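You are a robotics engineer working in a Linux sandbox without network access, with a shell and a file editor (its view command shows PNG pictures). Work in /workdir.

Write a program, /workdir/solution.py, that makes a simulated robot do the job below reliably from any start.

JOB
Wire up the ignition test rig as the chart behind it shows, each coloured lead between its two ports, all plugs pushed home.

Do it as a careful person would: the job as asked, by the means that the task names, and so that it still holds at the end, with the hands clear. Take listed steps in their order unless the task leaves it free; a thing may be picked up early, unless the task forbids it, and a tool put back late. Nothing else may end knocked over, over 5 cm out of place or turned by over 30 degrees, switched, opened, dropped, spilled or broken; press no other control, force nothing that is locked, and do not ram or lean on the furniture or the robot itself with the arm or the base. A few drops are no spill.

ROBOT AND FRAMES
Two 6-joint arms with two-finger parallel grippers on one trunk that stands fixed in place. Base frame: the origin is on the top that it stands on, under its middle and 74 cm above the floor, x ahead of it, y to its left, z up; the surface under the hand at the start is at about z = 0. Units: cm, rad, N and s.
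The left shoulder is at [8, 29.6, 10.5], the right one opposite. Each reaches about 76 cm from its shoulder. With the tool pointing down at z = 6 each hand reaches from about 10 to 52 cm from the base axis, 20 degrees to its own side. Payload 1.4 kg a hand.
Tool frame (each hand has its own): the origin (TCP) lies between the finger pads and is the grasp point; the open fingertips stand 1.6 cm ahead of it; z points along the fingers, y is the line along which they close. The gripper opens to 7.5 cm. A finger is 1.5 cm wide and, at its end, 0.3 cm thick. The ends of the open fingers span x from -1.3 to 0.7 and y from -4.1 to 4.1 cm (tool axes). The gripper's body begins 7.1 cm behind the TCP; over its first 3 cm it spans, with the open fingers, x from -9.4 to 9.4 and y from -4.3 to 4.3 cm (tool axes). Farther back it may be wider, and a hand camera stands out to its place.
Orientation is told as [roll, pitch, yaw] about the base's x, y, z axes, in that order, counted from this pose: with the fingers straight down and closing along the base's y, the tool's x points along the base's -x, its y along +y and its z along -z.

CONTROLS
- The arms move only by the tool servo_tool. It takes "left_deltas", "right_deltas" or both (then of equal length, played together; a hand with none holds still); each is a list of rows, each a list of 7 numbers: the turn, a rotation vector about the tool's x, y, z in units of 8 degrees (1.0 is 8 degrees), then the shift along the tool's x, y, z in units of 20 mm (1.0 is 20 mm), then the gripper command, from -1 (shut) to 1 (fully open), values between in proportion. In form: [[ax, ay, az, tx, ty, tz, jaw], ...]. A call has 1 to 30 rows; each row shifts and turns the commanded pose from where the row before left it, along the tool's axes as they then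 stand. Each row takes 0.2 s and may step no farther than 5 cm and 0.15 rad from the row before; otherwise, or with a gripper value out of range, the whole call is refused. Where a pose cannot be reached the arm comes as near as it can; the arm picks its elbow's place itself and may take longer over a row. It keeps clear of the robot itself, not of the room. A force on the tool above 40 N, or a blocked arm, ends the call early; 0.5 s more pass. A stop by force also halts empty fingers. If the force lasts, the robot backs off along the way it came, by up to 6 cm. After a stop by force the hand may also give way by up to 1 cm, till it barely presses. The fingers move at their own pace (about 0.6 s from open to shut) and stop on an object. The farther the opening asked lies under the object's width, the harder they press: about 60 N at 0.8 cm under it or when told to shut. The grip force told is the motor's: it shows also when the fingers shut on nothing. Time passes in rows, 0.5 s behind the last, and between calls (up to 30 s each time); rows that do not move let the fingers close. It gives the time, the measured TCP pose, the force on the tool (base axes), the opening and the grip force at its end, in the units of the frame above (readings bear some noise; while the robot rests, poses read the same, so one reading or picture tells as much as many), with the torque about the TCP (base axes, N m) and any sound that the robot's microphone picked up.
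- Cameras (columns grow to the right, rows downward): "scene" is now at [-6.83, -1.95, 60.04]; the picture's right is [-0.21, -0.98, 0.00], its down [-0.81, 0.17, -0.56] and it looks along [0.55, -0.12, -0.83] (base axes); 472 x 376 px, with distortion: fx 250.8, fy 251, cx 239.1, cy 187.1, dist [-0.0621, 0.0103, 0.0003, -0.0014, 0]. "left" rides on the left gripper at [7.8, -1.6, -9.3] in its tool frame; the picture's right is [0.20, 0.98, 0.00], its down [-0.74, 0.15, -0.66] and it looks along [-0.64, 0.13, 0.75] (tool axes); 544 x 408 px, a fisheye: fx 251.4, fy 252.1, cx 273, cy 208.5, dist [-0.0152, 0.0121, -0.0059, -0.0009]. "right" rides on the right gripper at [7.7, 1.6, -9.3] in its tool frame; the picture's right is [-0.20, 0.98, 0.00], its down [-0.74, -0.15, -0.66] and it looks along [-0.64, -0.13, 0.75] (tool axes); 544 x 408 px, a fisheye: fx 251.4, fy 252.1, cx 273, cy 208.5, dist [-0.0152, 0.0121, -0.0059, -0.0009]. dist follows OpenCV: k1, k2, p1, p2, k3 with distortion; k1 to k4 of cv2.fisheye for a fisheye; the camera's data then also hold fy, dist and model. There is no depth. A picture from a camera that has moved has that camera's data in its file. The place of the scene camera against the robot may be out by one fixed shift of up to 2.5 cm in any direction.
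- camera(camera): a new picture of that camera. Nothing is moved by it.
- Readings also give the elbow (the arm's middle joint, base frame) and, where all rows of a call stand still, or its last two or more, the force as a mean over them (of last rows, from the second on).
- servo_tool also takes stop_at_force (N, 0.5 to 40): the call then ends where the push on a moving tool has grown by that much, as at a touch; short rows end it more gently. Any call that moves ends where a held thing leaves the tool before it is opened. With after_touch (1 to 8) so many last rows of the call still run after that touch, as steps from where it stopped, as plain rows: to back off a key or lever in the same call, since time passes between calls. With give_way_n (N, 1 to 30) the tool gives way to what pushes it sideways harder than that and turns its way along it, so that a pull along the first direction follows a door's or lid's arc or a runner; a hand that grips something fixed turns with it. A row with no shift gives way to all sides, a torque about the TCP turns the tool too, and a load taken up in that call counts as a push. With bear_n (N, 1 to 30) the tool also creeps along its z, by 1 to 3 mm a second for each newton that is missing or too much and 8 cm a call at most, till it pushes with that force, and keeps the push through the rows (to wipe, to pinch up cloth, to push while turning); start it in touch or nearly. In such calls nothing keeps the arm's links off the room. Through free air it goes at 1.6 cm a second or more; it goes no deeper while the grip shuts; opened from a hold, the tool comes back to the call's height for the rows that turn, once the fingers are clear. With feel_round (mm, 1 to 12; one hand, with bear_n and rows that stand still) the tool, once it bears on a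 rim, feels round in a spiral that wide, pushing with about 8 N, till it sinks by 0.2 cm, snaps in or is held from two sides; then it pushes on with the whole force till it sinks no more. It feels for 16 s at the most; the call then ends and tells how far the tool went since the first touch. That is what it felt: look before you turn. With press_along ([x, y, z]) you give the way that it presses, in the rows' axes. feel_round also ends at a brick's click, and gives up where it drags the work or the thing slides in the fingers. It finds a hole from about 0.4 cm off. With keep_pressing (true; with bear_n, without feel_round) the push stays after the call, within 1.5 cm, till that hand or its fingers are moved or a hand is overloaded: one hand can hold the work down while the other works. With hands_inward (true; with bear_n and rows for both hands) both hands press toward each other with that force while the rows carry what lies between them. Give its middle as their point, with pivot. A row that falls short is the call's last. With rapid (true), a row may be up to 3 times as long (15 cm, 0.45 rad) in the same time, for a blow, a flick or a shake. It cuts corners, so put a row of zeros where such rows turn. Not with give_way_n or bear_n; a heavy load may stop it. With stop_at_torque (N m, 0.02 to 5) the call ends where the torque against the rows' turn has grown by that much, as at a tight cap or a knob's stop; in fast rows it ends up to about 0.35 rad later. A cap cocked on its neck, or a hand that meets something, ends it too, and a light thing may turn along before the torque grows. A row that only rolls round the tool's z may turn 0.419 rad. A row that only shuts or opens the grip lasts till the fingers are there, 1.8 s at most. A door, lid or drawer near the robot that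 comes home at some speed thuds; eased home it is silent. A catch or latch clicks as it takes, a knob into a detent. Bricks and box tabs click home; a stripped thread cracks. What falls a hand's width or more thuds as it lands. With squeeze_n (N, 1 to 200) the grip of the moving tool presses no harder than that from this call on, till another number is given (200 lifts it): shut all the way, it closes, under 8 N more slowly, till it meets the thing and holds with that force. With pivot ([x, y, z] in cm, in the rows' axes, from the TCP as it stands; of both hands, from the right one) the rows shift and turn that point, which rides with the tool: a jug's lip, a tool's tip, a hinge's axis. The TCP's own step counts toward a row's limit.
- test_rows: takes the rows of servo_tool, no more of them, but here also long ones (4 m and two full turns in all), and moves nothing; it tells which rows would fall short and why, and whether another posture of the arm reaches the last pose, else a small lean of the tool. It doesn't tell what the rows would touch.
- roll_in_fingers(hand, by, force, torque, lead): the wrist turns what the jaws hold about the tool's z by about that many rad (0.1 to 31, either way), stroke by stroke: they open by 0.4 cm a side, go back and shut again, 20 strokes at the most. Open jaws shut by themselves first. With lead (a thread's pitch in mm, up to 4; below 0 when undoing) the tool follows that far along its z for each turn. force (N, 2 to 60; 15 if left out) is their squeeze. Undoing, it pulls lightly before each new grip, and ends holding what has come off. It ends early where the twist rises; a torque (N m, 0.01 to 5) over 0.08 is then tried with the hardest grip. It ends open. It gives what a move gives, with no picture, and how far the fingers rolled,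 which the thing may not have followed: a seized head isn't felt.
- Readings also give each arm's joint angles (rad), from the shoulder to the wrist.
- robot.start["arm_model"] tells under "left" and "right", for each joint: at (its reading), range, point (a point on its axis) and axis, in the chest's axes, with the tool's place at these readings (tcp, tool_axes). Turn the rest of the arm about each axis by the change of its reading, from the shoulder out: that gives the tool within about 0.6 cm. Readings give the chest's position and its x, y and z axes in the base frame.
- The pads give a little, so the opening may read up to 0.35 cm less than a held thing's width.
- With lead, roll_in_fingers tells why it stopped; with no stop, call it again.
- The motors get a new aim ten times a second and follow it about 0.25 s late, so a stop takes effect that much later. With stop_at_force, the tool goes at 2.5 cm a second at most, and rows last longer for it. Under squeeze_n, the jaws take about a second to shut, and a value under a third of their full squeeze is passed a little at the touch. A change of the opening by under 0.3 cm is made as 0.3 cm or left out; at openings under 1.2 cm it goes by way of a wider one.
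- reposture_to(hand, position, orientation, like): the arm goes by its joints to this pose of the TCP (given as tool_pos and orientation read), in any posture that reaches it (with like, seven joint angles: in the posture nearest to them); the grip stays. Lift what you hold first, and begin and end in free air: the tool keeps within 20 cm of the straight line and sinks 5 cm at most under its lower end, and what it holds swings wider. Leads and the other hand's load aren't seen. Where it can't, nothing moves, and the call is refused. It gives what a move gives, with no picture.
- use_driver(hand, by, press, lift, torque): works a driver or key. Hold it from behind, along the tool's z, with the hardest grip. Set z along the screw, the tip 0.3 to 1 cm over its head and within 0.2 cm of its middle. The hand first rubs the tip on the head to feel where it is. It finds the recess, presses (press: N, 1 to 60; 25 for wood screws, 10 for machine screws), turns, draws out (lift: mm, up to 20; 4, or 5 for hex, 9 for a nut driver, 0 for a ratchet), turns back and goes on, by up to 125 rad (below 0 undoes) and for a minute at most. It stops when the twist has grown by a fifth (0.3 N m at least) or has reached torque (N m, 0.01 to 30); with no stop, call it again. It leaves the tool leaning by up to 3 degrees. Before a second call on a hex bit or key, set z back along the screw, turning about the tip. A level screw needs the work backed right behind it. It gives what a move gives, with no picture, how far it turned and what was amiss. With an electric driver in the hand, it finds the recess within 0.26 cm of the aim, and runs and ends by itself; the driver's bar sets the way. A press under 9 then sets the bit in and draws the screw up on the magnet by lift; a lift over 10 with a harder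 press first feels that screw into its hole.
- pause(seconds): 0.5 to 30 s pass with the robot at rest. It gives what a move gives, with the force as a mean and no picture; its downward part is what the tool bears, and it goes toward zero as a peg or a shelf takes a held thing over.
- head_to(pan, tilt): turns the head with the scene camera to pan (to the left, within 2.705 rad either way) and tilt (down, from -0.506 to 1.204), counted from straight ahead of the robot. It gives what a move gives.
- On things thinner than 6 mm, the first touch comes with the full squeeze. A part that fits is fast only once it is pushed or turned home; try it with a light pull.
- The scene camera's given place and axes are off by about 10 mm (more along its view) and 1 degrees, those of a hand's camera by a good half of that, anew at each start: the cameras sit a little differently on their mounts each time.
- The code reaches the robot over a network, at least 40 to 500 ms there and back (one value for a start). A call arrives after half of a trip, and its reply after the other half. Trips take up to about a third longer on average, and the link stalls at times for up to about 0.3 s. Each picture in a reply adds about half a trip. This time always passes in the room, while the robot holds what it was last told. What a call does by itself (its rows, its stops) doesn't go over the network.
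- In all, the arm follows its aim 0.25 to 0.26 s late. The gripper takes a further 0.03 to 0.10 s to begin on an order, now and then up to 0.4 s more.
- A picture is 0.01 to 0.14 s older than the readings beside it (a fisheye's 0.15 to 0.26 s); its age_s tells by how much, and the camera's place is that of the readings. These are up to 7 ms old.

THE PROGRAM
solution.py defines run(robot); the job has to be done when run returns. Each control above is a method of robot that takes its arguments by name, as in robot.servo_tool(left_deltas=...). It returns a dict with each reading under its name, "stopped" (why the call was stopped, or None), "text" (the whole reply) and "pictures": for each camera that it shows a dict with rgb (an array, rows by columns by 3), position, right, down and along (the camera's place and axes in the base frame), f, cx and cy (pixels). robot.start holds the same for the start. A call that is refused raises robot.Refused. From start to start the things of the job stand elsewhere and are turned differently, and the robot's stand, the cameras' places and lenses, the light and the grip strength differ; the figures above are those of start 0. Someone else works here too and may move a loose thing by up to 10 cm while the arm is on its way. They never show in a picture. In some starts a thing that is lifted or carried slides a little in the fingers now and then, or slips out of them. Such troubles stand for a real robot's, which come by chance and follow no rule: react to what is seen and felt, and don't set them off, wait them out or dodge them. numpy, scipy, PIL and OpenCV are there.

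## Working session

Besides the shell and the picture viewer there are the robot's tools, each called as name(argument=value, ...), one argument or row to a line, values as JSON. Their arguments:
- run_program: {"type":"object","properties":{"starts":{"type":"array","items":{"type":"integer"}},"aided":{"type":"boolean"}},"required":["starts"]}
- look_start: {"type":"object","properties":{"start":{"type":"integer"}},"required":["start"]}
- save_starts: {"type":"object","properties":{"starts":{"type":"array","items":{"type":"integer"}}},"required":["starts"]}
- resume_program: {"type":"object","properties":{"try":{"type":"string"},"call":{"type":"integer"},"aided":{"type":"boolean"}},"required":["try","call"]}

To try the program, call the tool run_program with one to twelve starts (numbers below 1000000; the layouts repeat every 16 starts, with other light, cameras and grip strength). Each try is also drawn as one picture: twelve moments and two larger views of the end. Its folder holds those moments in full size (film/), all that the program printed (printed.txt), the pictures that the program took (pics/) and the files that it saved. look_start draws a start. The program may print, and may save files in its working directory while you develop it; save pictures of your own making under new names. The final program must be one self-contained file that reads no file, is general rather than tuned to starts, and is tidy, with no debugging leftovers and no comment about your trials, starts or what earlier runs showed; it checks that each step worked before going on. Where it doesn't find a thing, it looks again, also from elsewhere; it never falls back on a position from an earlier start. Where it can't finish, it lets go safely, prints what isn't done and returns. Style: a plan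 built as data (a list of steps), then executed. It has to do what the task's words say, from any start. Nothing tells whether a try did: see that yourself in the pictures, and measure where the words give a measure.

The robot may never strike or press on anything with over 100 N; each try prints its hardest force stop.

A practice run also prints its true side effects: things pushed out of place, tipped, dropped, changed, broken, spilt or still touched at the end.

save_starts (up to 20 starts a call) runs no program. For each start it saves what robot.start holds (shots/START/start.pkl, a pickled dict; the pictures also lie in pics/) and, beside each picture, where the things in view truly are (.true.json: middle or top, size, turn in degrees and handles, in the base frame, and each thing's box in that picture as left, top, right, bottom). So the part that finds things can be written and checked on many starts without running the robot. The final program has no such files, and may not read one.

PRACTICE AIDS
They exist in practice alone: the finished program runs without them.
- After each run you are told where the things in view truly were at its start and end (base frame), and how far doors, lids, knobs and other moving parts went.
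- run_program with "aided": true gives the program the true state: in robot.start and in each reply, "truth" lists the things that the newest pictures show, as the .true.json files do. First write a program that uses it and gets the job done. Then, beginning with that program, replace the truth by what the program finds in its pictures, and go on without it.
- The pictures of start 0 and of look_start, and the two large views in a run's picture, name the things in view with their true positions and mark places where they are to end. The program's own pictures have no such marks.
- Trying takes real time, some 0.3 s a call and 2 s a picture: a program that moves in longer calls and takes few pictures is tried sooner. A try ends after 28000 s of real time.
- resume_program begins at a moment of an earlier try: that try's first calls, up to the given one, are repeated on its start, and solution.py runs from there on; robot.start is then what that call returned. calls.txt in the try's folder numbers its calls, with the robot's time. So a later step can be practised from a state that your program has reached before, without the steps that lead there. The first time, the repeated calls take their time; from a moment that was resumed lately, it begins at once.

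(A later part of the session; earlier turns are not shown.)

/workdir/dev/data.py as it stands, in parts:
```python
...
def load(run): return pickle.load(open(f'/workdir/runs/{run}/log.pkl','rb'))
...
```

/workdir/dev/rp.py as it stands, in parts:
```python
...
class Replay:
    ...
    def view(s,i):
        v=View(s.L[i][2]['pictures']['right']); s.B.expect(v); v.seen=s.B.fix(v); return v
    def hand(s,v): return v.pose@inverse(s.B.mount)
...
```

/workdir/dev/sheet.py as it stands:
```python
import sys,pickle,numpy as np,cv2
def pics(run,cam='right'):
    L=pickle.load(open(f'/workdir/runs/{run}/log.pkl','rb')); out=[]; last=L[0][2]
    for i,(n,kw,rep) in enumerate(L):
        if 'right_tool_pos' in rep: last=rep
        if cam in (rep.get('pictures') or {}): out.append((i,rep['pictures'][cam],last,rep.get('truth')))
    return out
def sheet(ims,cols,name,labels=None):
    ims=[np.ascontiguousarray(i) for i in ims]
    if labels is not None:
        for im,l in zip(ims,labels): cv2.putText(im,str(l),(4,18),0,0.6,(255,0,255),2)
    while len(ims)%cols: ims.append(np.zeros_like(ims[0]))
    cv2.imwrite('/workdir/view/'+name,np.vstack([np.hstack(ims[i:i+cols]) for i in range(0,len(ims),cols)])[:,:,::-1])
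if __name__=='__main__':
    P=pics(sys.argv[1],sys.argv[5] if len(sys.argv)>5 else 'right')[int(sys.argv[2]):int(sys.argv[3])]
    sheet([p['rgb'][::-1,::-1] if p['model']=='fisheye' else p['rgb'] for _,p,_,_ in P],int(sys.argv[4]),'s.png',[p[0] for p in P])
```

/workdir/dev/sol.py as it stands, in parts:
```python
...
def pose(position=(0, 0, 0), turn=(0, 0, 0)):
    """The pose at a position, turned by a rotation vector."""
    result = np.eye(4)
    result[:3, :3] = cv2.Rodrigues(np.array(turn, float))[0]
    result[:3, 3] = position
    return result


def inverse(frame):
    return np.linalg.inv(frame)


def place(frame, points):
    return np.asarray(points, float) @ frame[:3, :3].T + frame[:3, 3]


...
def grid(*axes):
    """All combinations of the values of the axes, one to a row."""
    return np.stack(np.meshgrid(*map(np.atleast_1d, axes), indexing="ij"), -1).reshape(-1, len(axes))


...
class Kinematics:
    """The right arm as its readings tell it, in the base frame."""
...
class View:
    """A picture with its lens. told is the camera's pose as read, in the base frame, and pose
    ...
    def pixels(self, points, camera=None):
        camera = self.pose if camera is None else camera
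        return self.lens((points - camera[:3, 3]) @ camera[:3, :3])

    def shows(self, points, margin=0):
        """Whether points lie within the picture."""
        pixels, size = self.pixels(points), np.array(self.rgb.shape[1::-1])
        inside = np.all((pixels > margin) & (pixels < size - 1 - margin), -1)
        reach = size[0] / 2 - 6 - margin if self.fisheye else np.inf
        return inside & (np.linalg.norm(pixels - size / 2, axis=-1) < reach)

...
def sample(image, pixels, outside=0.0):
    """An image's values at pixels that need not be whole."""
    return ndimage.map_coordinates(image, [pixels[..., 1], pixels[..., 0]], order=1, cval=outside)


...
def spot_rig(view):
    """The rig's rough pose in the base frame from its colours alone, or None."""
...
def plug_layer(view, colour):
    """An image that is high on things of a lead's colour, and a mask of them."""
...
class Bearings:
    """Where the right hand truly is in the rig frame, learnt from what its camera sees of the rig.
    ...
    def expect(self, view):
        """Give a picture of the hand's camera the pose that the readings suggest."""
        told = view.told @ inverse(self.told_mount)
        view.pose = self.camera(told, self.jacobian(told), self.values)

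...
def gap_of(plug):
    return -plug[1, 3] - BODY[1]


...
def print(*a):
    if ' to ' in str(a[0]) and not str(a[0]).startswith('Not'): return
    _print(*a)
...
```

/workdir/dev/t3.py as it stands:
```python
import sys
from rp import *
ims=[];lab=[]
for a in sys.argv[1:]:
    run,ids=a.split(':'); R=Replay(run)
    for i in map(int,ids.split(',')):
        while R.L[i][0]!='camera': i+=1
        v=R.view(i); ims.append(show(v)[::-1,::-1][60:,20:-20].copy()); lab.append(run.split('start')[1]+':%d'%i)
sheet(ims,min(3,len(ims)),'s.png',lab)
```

```bash
cd /workdir/dev; cat > lay.py <<'E'
from rp import *
import glob
ims=[]
for k in range(16):
    d=sorted(glob.glob(f'/workdir/runs/01[89]_start{k}'))[-1]
    L,X,b=pickle.load(open(d+'/log.pkl','rb'))
    rig=pose((41.3,-15.3,0) if k!=5 else (37.75,-11.75,0),(0,0,-np.pi/4))
    st=L[0][2]; v=View(st['pictures']['scene'])
    B=Bearings(Kinematics(st),rig,b['told_mount'])
    r=spot_rig(v)
    v.pose=inverse(r)@v.told
    x,y=np.arange(-45,45,0.18),np.arange(8,-32,-0.18)
    pts=grid(y,x,0.4)[:,[1,0,2]].reshape(len(y),len(x),3)
    px=v.pixels(pts).astype(np.float32)
    im=cv2.remap(st['pictures']['scene']['rgb'],px[...,0],px[...,1],cv2.INTER_LINEAR)
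    ims.append(im)
    s=''
    for t in st['truth']:
        if t['name'].endswith('plug'):
            p=place(inverse(rig),t['centre']); s+=' %s(%d,%d,%d)'%(t['name'][0],round(p[0]),round(p[1]),t['yaw']+45)
    print(k,s)
sheet(ims,3,'s.png',list(range(16)))
E
python3 lay.py
```

```text
0  r(-28,-8,-13) r(-14,-10,0) y(-35,-6,0) y(-6,-6,-1) g(0,-13,-2) g(29,-14,-2) w(14,-8,12) w(29,-5,12)
1  r(-16,-7,-26) r(-2,-14,-25) y(-36,-5,-2) y(-9,-4,8) g(7,-11,11) g(35,-5,11) w(13,-9,-8)
2  r(-28,-9,13) r(-13,-6,13) y(-33,-12,0) y(-4,-12,0) g(7,-11,3) w(7,-4,-1) w(23,-5,-1)
3  r(-24,-5,-21) r(-9,-11,-21) y(-32,-9,-2) y(-3,-10,-2) g(2,-7,0) w(11,-11,17) w(26,-7,17)
4  r(-16,-9,-6) r(0,-10,-6) y(-24,-8,-22) y(3,-19,-22) g(-2,-18,-2) g(27,-19,-2) w(9,-6,-5) w(25,-8,-5)
5  r(-28,-11,-10) r(-12,-13,-8) y(-19,-5,-34) y(6,-20,-39) g(4,-12,12) g(33,-6,12) w(10,-6,-10) w(26,-9,-10)
6  r(-23,-13,24) r(-9,-7,24) y(-31,-10,10) y(-2,-5,10) g(5,-11,1) w(12,-12,13) w(28,-9,13)
7  r(-18,-9,-4) r(-2,-10,-2) y(-36,-5,0) y(-7,-5,0) g(5,-20,19) w(9,-8,-8) w(25,-10,-8)
8  r(-15,-21,24) r(0,-14,24) y(-36,-6,0) y(-7,-6,0) g(4,-9,6) g(32,-6,6) w(8,-12,19) w(23,-7,19)
9  r(-28,-11,-4) r(-13,-12,-3) y(-33,-13,7) y(-4,-9,7) g(-2,-19,37) g(22,-5,33) w(12,-11,3) w(28,-13,-6)
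10  r(-17,-14,-18) r(-1,-19,-20) y(-31,-5,-8) y(-2,-9,-7) g(3,-7,5) g(32,-5,5) w(7,-9,7) w(23,-7,7)
11  r(-24,-10,13) r(-8,-6,13) y(-32,-8,2) y(-3,-7,2) g(8,-12,10) w(13,-9,11) w(29,-6,11)
12  r(-15,-10,-38) r(-3,-20,-36) y(-30,-11,14) y(-1,-6,10) g(2,-11,-6) g(31,-14,-6) w(9,-13,14) w(24,-9,14)
13  r(-19,-14,0) r(-3,-14,-6) y(-32,-6,2) y(-3,-5,1) g(8,-6,-4) w(3,-7,-5) w(19,-8,-4)
14  r(-17,-11,-34) r(-4,-20,-34) y(-32,-9,7) y(-3,-6,7) g(5,-10,-3) w(16,-5,0) w(32,-4,0)
15  r(-27,-13,14) r(-12,-9,15) y(-34,-8,2) y(-5,-8,1) g(6,-11,0) g(35,-11,0) w(11,-11,-1) w(27,-11,-1)
```

View /workdir/view/s.png

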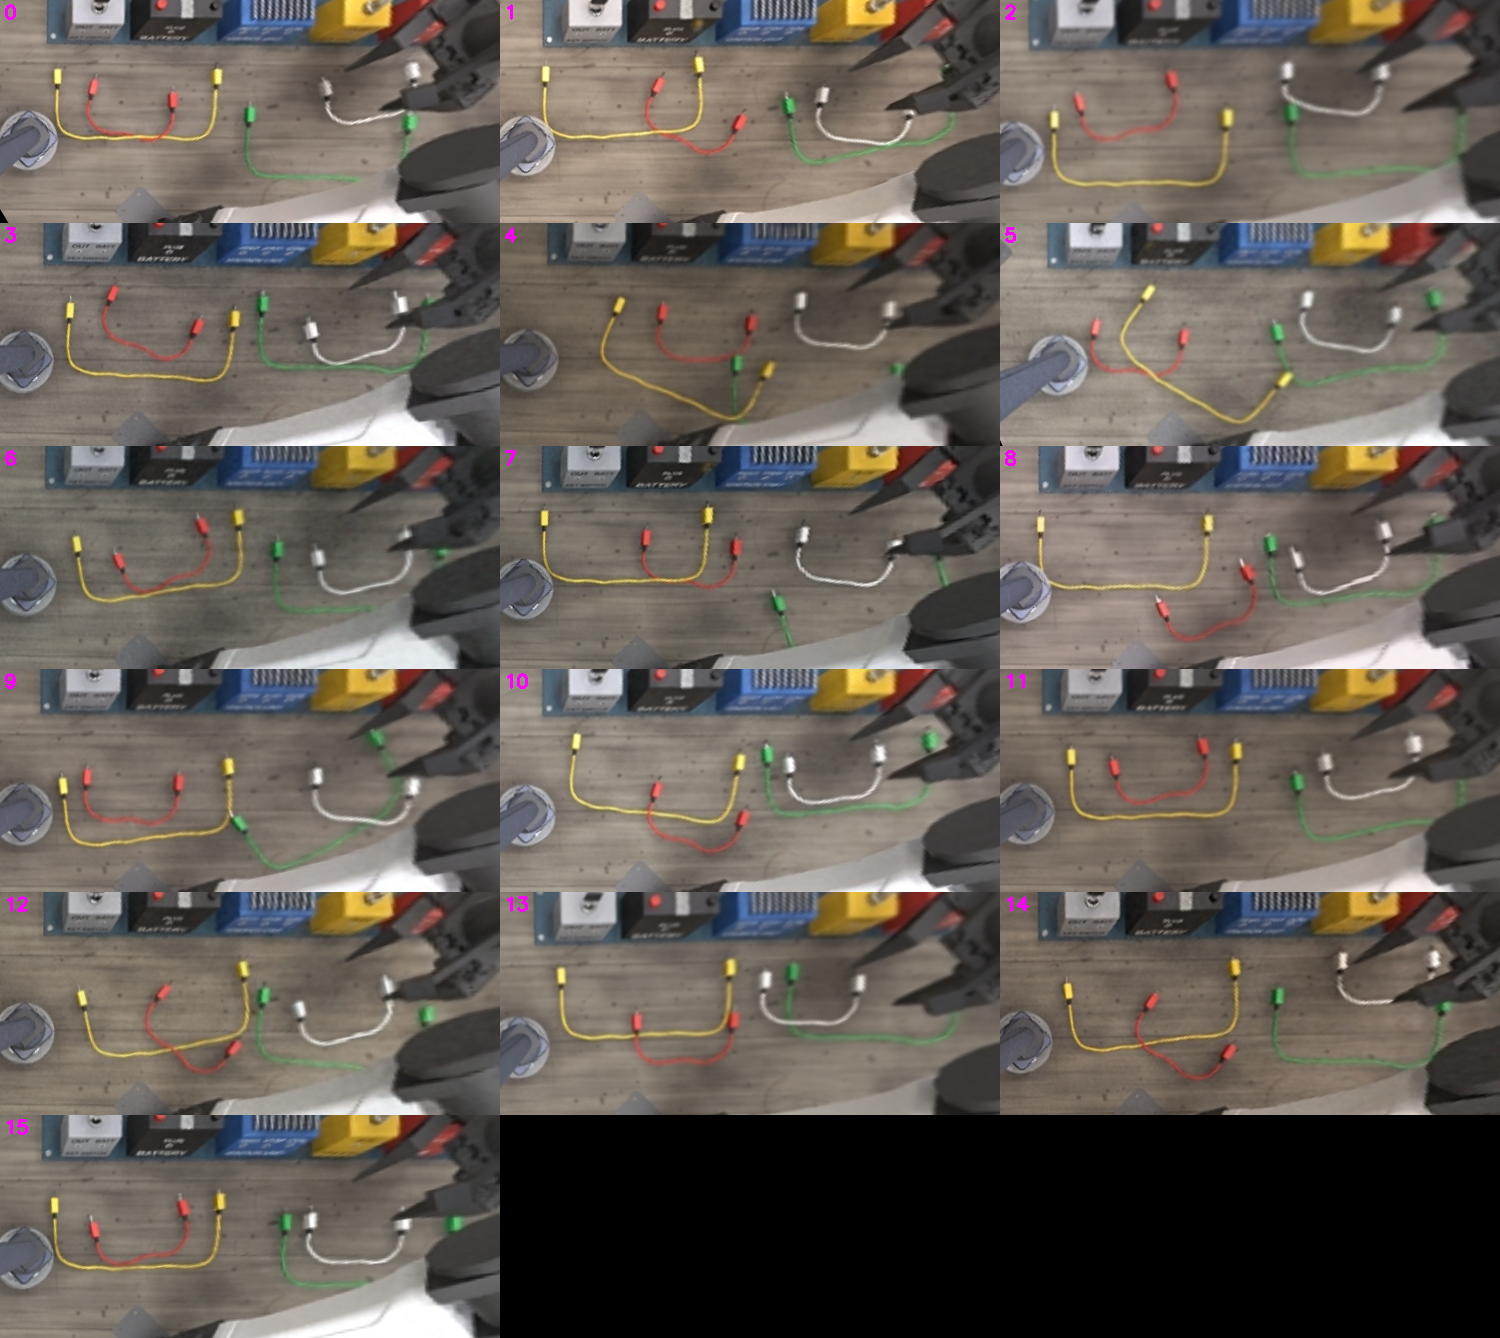

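```bash
cd /workdir/dev; python3 t3.py 019_start9:410,418,427,434,464,467,472,479,483
```

```text
(no output)
```

View /workdir/view/s.png

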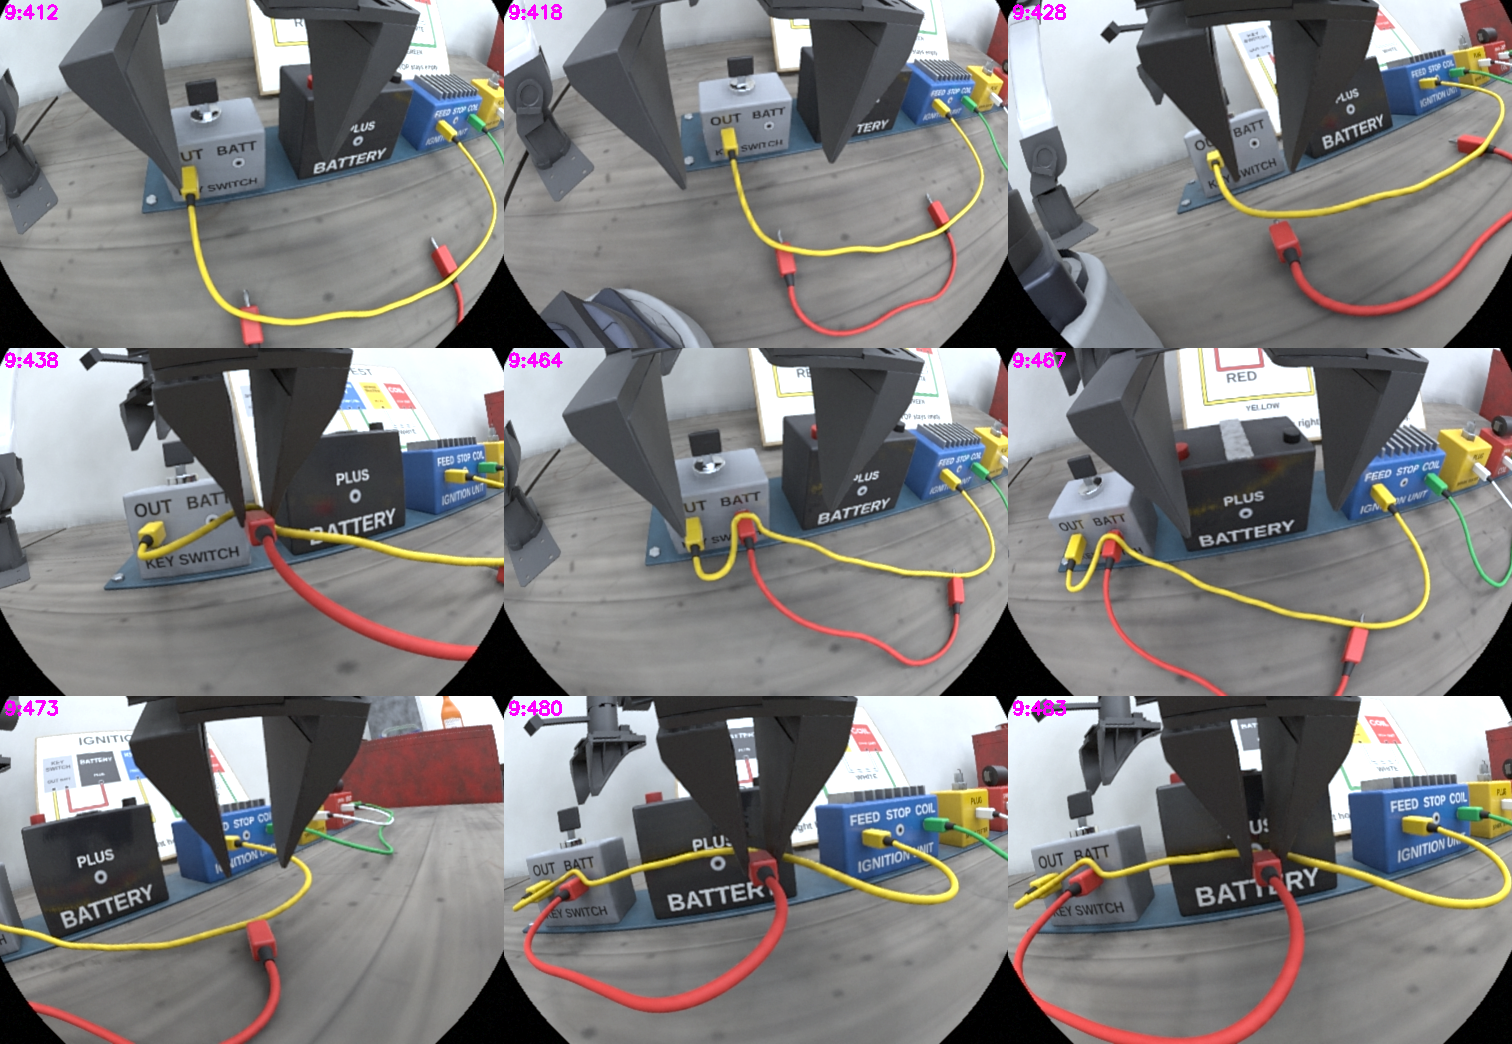

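```bash
cd /workdir/dev; cat > cr.py <<'E'
from rp import *
import glob
def bench_mask(view,colour,mid):
    x,y=mid+np.arange(-25,25,0.1),np.arange(-28,-3,0.1)
    pts=grid(y,x,0.4)[:,[1,0,2]].reshape(len(y),len(x),3)
    return ((sample(plug_layer(view,colour)[1].astype(np.float32),view.pixels(pts))>0.5)&view.shows(pts,4)).astype(np.uint8)
disc=cv2.getStructuringElement(cv2.MORPH_ELLIPSE,(17,17))
def covers(a,b): return int((a&cv2.morphologyEx(b,cv2.MORPH_CLOSE,disc)&(1-b)).sum())
ims=[]
for k in range(16):
    d=sorted(glob.glob(f'/workdir/runs/01[89]_start{k}'))[-1]; R=Replay(d.split('/')[-1])
    s='%2d'%k
    for inner,outer,mid in (('white','green',16.6),('red','yellow',-17.4)):
        first=min(int(l.split()[0]) for l in R.notes if ' PICK '+inner in l or ' PICK '+outer in l)
        best=None
        for i in range(first):
            if R.L[i][0]=='camera':
                v=View(R.L[i][2]['pictures']['right']); R.B.expect(v); h=R.hand(v)
                c=np.hypot(h[0,3]-mid,h[1,3]+16)+10*(h[2,3]<10)
                if best is None or c<best[0]: best=(c,i,h[:3,3])
        v=R.view(best[1]); a,b=bench_mask(v,inner,mid),bench_mask(v,outer,mid)
        s+='   %s %s: %s over %4d, %s over %4d'%(best[1],best[2].round(),inner,covers(a,b),outer,covers(b,a))
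        ims.append(cv2.resize(np.dstack([a*255,b*255,0*a])[::-1],None,fx=.7,fy=.7,interpolation=cv2.INTER_AREA))
    print(s)
sheet(ims,4,'s.png',[i//2 for i in range(32)])
E
python3 cr.py
```

```text
 0   6 [22. -9. 13.]: white over    0, green over    0   212 [-15. -10.  12.]: red over   14, yellow over    6
 1   33 [ 12. -10.  12.]: white over    0, green over    0   232 [-15. -10.  12.]: red over    0, yellow over    9
 2   3 [ 13. -11.  13.]: white over    0, green over    0   24 [-20. -12.  15.]: red over    0, yellow over    0
 3   3 [ 10. -13.  14.]: white over    0, green over    0   24 [-20. -10.  14.]: red over    0, yellow over    0
 4   3 [ 10. -13.  14.]: white over    0, green over    0   252 [-15. -22.  12.]: red over    0, yellow over    0
 5   3 [  9. -13.  14.]: white over    4, green over    0   249 [-15. -22.  12.]: red over    0, yellow over   21
 6   3 [ 11. -12.  14.]: white over    0, green over    0   24 [-20. -10.  15.]: red over    0, yellow over    0
 7   3 [ 11. -12.  14.]: white over    0, green over    0   252 [-15. -10.  12.]: red over    0, yellow over    0
 8   3 [ 12. -12.  13.]: white over    0, green over    0   24 [-20. -10.  15.]: red over    0, yellow over    0
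 9   6 [ 22. -11.  13.]: white over    2, green over    0   24 [-20. -11.  14.]: red over    0, yellow over    0
10   6 [ 22. -11.  13.]: white over    0, green over    0   24 [-20. -10.  14.]: red over    7, yellow over    0
11   6 [ 22. -12.  14.]: white over    0, green over    0   24 [-20. -11.  15.]: red over    0, yellow over    0
12   72 [ 12. -22.  12.]: white over    0, green over    0   24 [-20. -10.  14.]: red over    0, yellow over    0
13   3 [ 11. -12.  14.]: white over   11, green over    0   24 [-20. -10.  14.]: red over   15, yellow over    1
14   6 [ 22. -11.  14.]: white over    0, green over    0   24 [-20. -10.  15.]: red over    0, yellow over    0
15   3 [ 12. -11.  14.]: white over    0, green over    0   24 [-20. -10.  14.]: red over    0, yellow over    0
```

View /workdir/view/s.png

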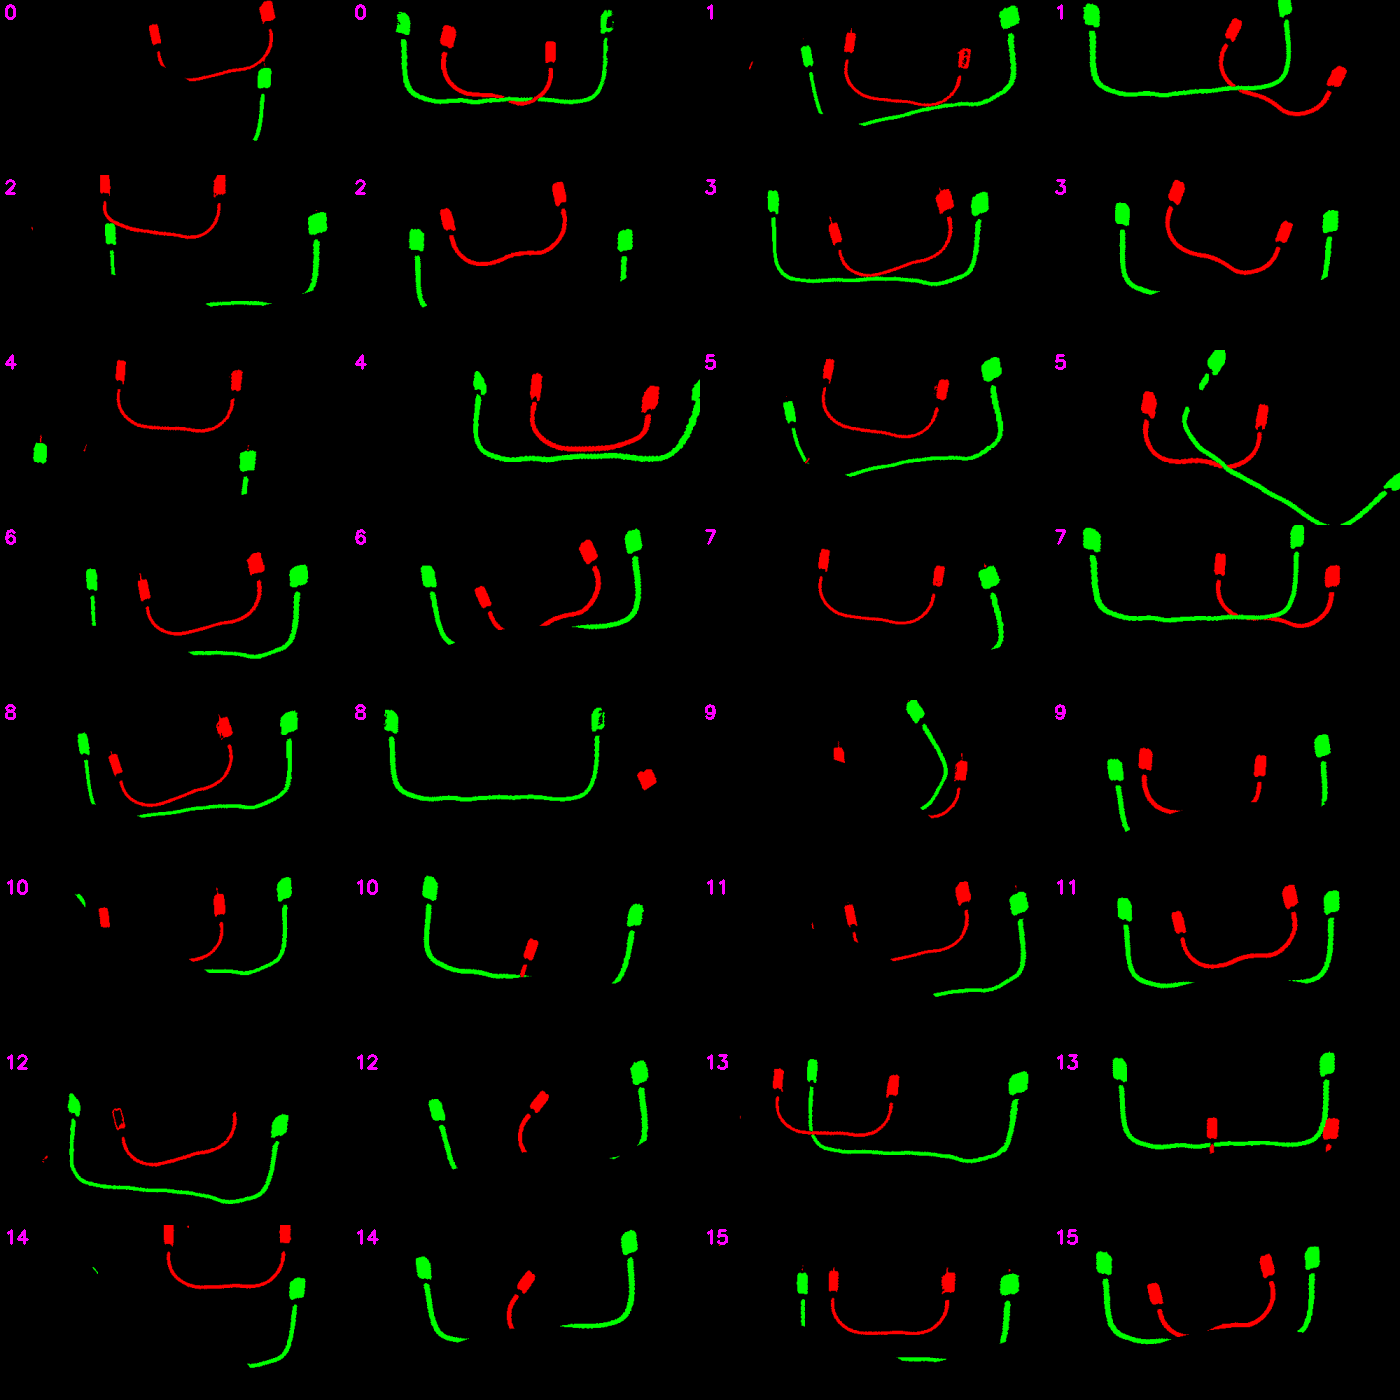

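```bash
cd /workdir/dev; cat > cg.py <<'E'
from rp import *
import glob
P={'white':'green','green':'white','red':'yellow','yellow':'red'}
rows=[]
for d in sorted(glob.glob('/workdir/runs/01[789]_start*')):
    R=Replay(d.split('/')[-1])
    moved={int(l.split()[0]) for l in R.notes if ' moved ' in l}
    for i,colour,plug,held in R.X:
        if i not in moved: continue
        v=View(R.L[i][2]['pictures']['right']); v.pose=plug@inverse(held)@R.B.mount
        m=plug_layer(v,P[colour])[1].astype(np.float32)
        f=[sample(m,v.pixels(place(plug,grid(s*np.arange(0.7,1.8,0.1),0.5,np.arange(-0.6,1.7,0.1))))).mean() for s in (-1,1)]
        rows.append((colour,d.split('/')[-1],i,round(gap_of(plug),1),round(plug[0,3]),round(f[0],2),round(f[1],2)))
for c in P:
    r=sorted([x for x in rows if x[0]==c],key=lambda x:-(x[-1]+x[-2]))
    print(c,len(r),'both>0.02:',sum(min(x[-2:])>0.02 for x in r))
    for x in r[:(26 if c=='red' else 6)]: print('  ',*x[1:])
E
python3 cg.py
```

```text
white 184 both>0.02: 0
   017_start1 43 4.4 16 0.0 0.0
   017_start1 49 2.0 14 0.0 0.0
   017_start1 56 1.8 15 0.0 0.0
   017_start1 63 0.6 15 0.0 0.0
   017_start1 90 4.3 27 0.0 0.0
   017_start1 93 2.1 25 0.0 0.0
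green 199 both>0.02: 0
   018_start7 171 3.5 31 0.09 0.01
   019_start11 147 3.7 31 0.09 0.0
   019_start11 150 4.0 31 0.09 0.0
   018_start3 285 3.7 31 0.07 0.01
   019_start14 247 3.9 31 0.06 0.01
   017_start9 195 3.8 31 0.05 0.01
red 188 both>0.02: 19
   018_start2 470 4.2 -25 0.13 0.36
   019_start2 525 4.0 -25 0.12 0.36
   019_start0 400 4.1 -25 0.07 0.4
   018_start2 488 0.8 -27 0.15 0.31
   019_start0 415 0.7 -27 0.05 0.41
   019_start0 403 2.1 -27 0.02 0.43
   019_start0 405 1.8 -27 0.03 0.42
   018_start2 481 1.8 -27 0.12 0.32
   019_start2 530 2.1 -27 0.12 0.32
   019_start2 542 0.4 -27 0.12 0.32
   019_start2 536 1.7 -27 0.11 0.32
   018_start2 474 2.1 -27 0.11 0.3
   019_start9 453 0.4 -27 0.27 0.08
   019_start9 442 1.9 -27 0.24 0.08
   019_start9 444 1.8 -27 0.24 0.08
   019_start9 483 2.1 -16 0.14 0.09
   019_start9 488 1.7 -16 0.15 0.08
   019_start9 438 3.8 -25 0.11 0.1
   019_start9 480 4.1 -14 0.12 0.09
   019_start9 499 0.4 -16 0.13 0.08
   017_start8 414 0.5 -16 0.11 0.0
   017_start8 407 1.8 -16 0.1 0.0
   017_start8 405 1.9 -16 0.07 0.0
   018_start8 361 2.2 -16 0.02 0.0
   018_start8 364 1.7 -16 0.02 0.0
   017_start8 401 4.1 -14 0.01 0.0
yellow 188 both>0.02: 0
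   017_start8 495 4.1 -29 0.0 0.21
   017_start3 396 3.7 -29 0.0 0.19
   017_start2 390 4.2 -29 0.0 0.18
   017_start9 459 4.1 -29 0.0 0.18
   017_start8 499 3.9 -29 0.0 0.17
   017_start9 419 4.2 -29 0.0 0.16
```

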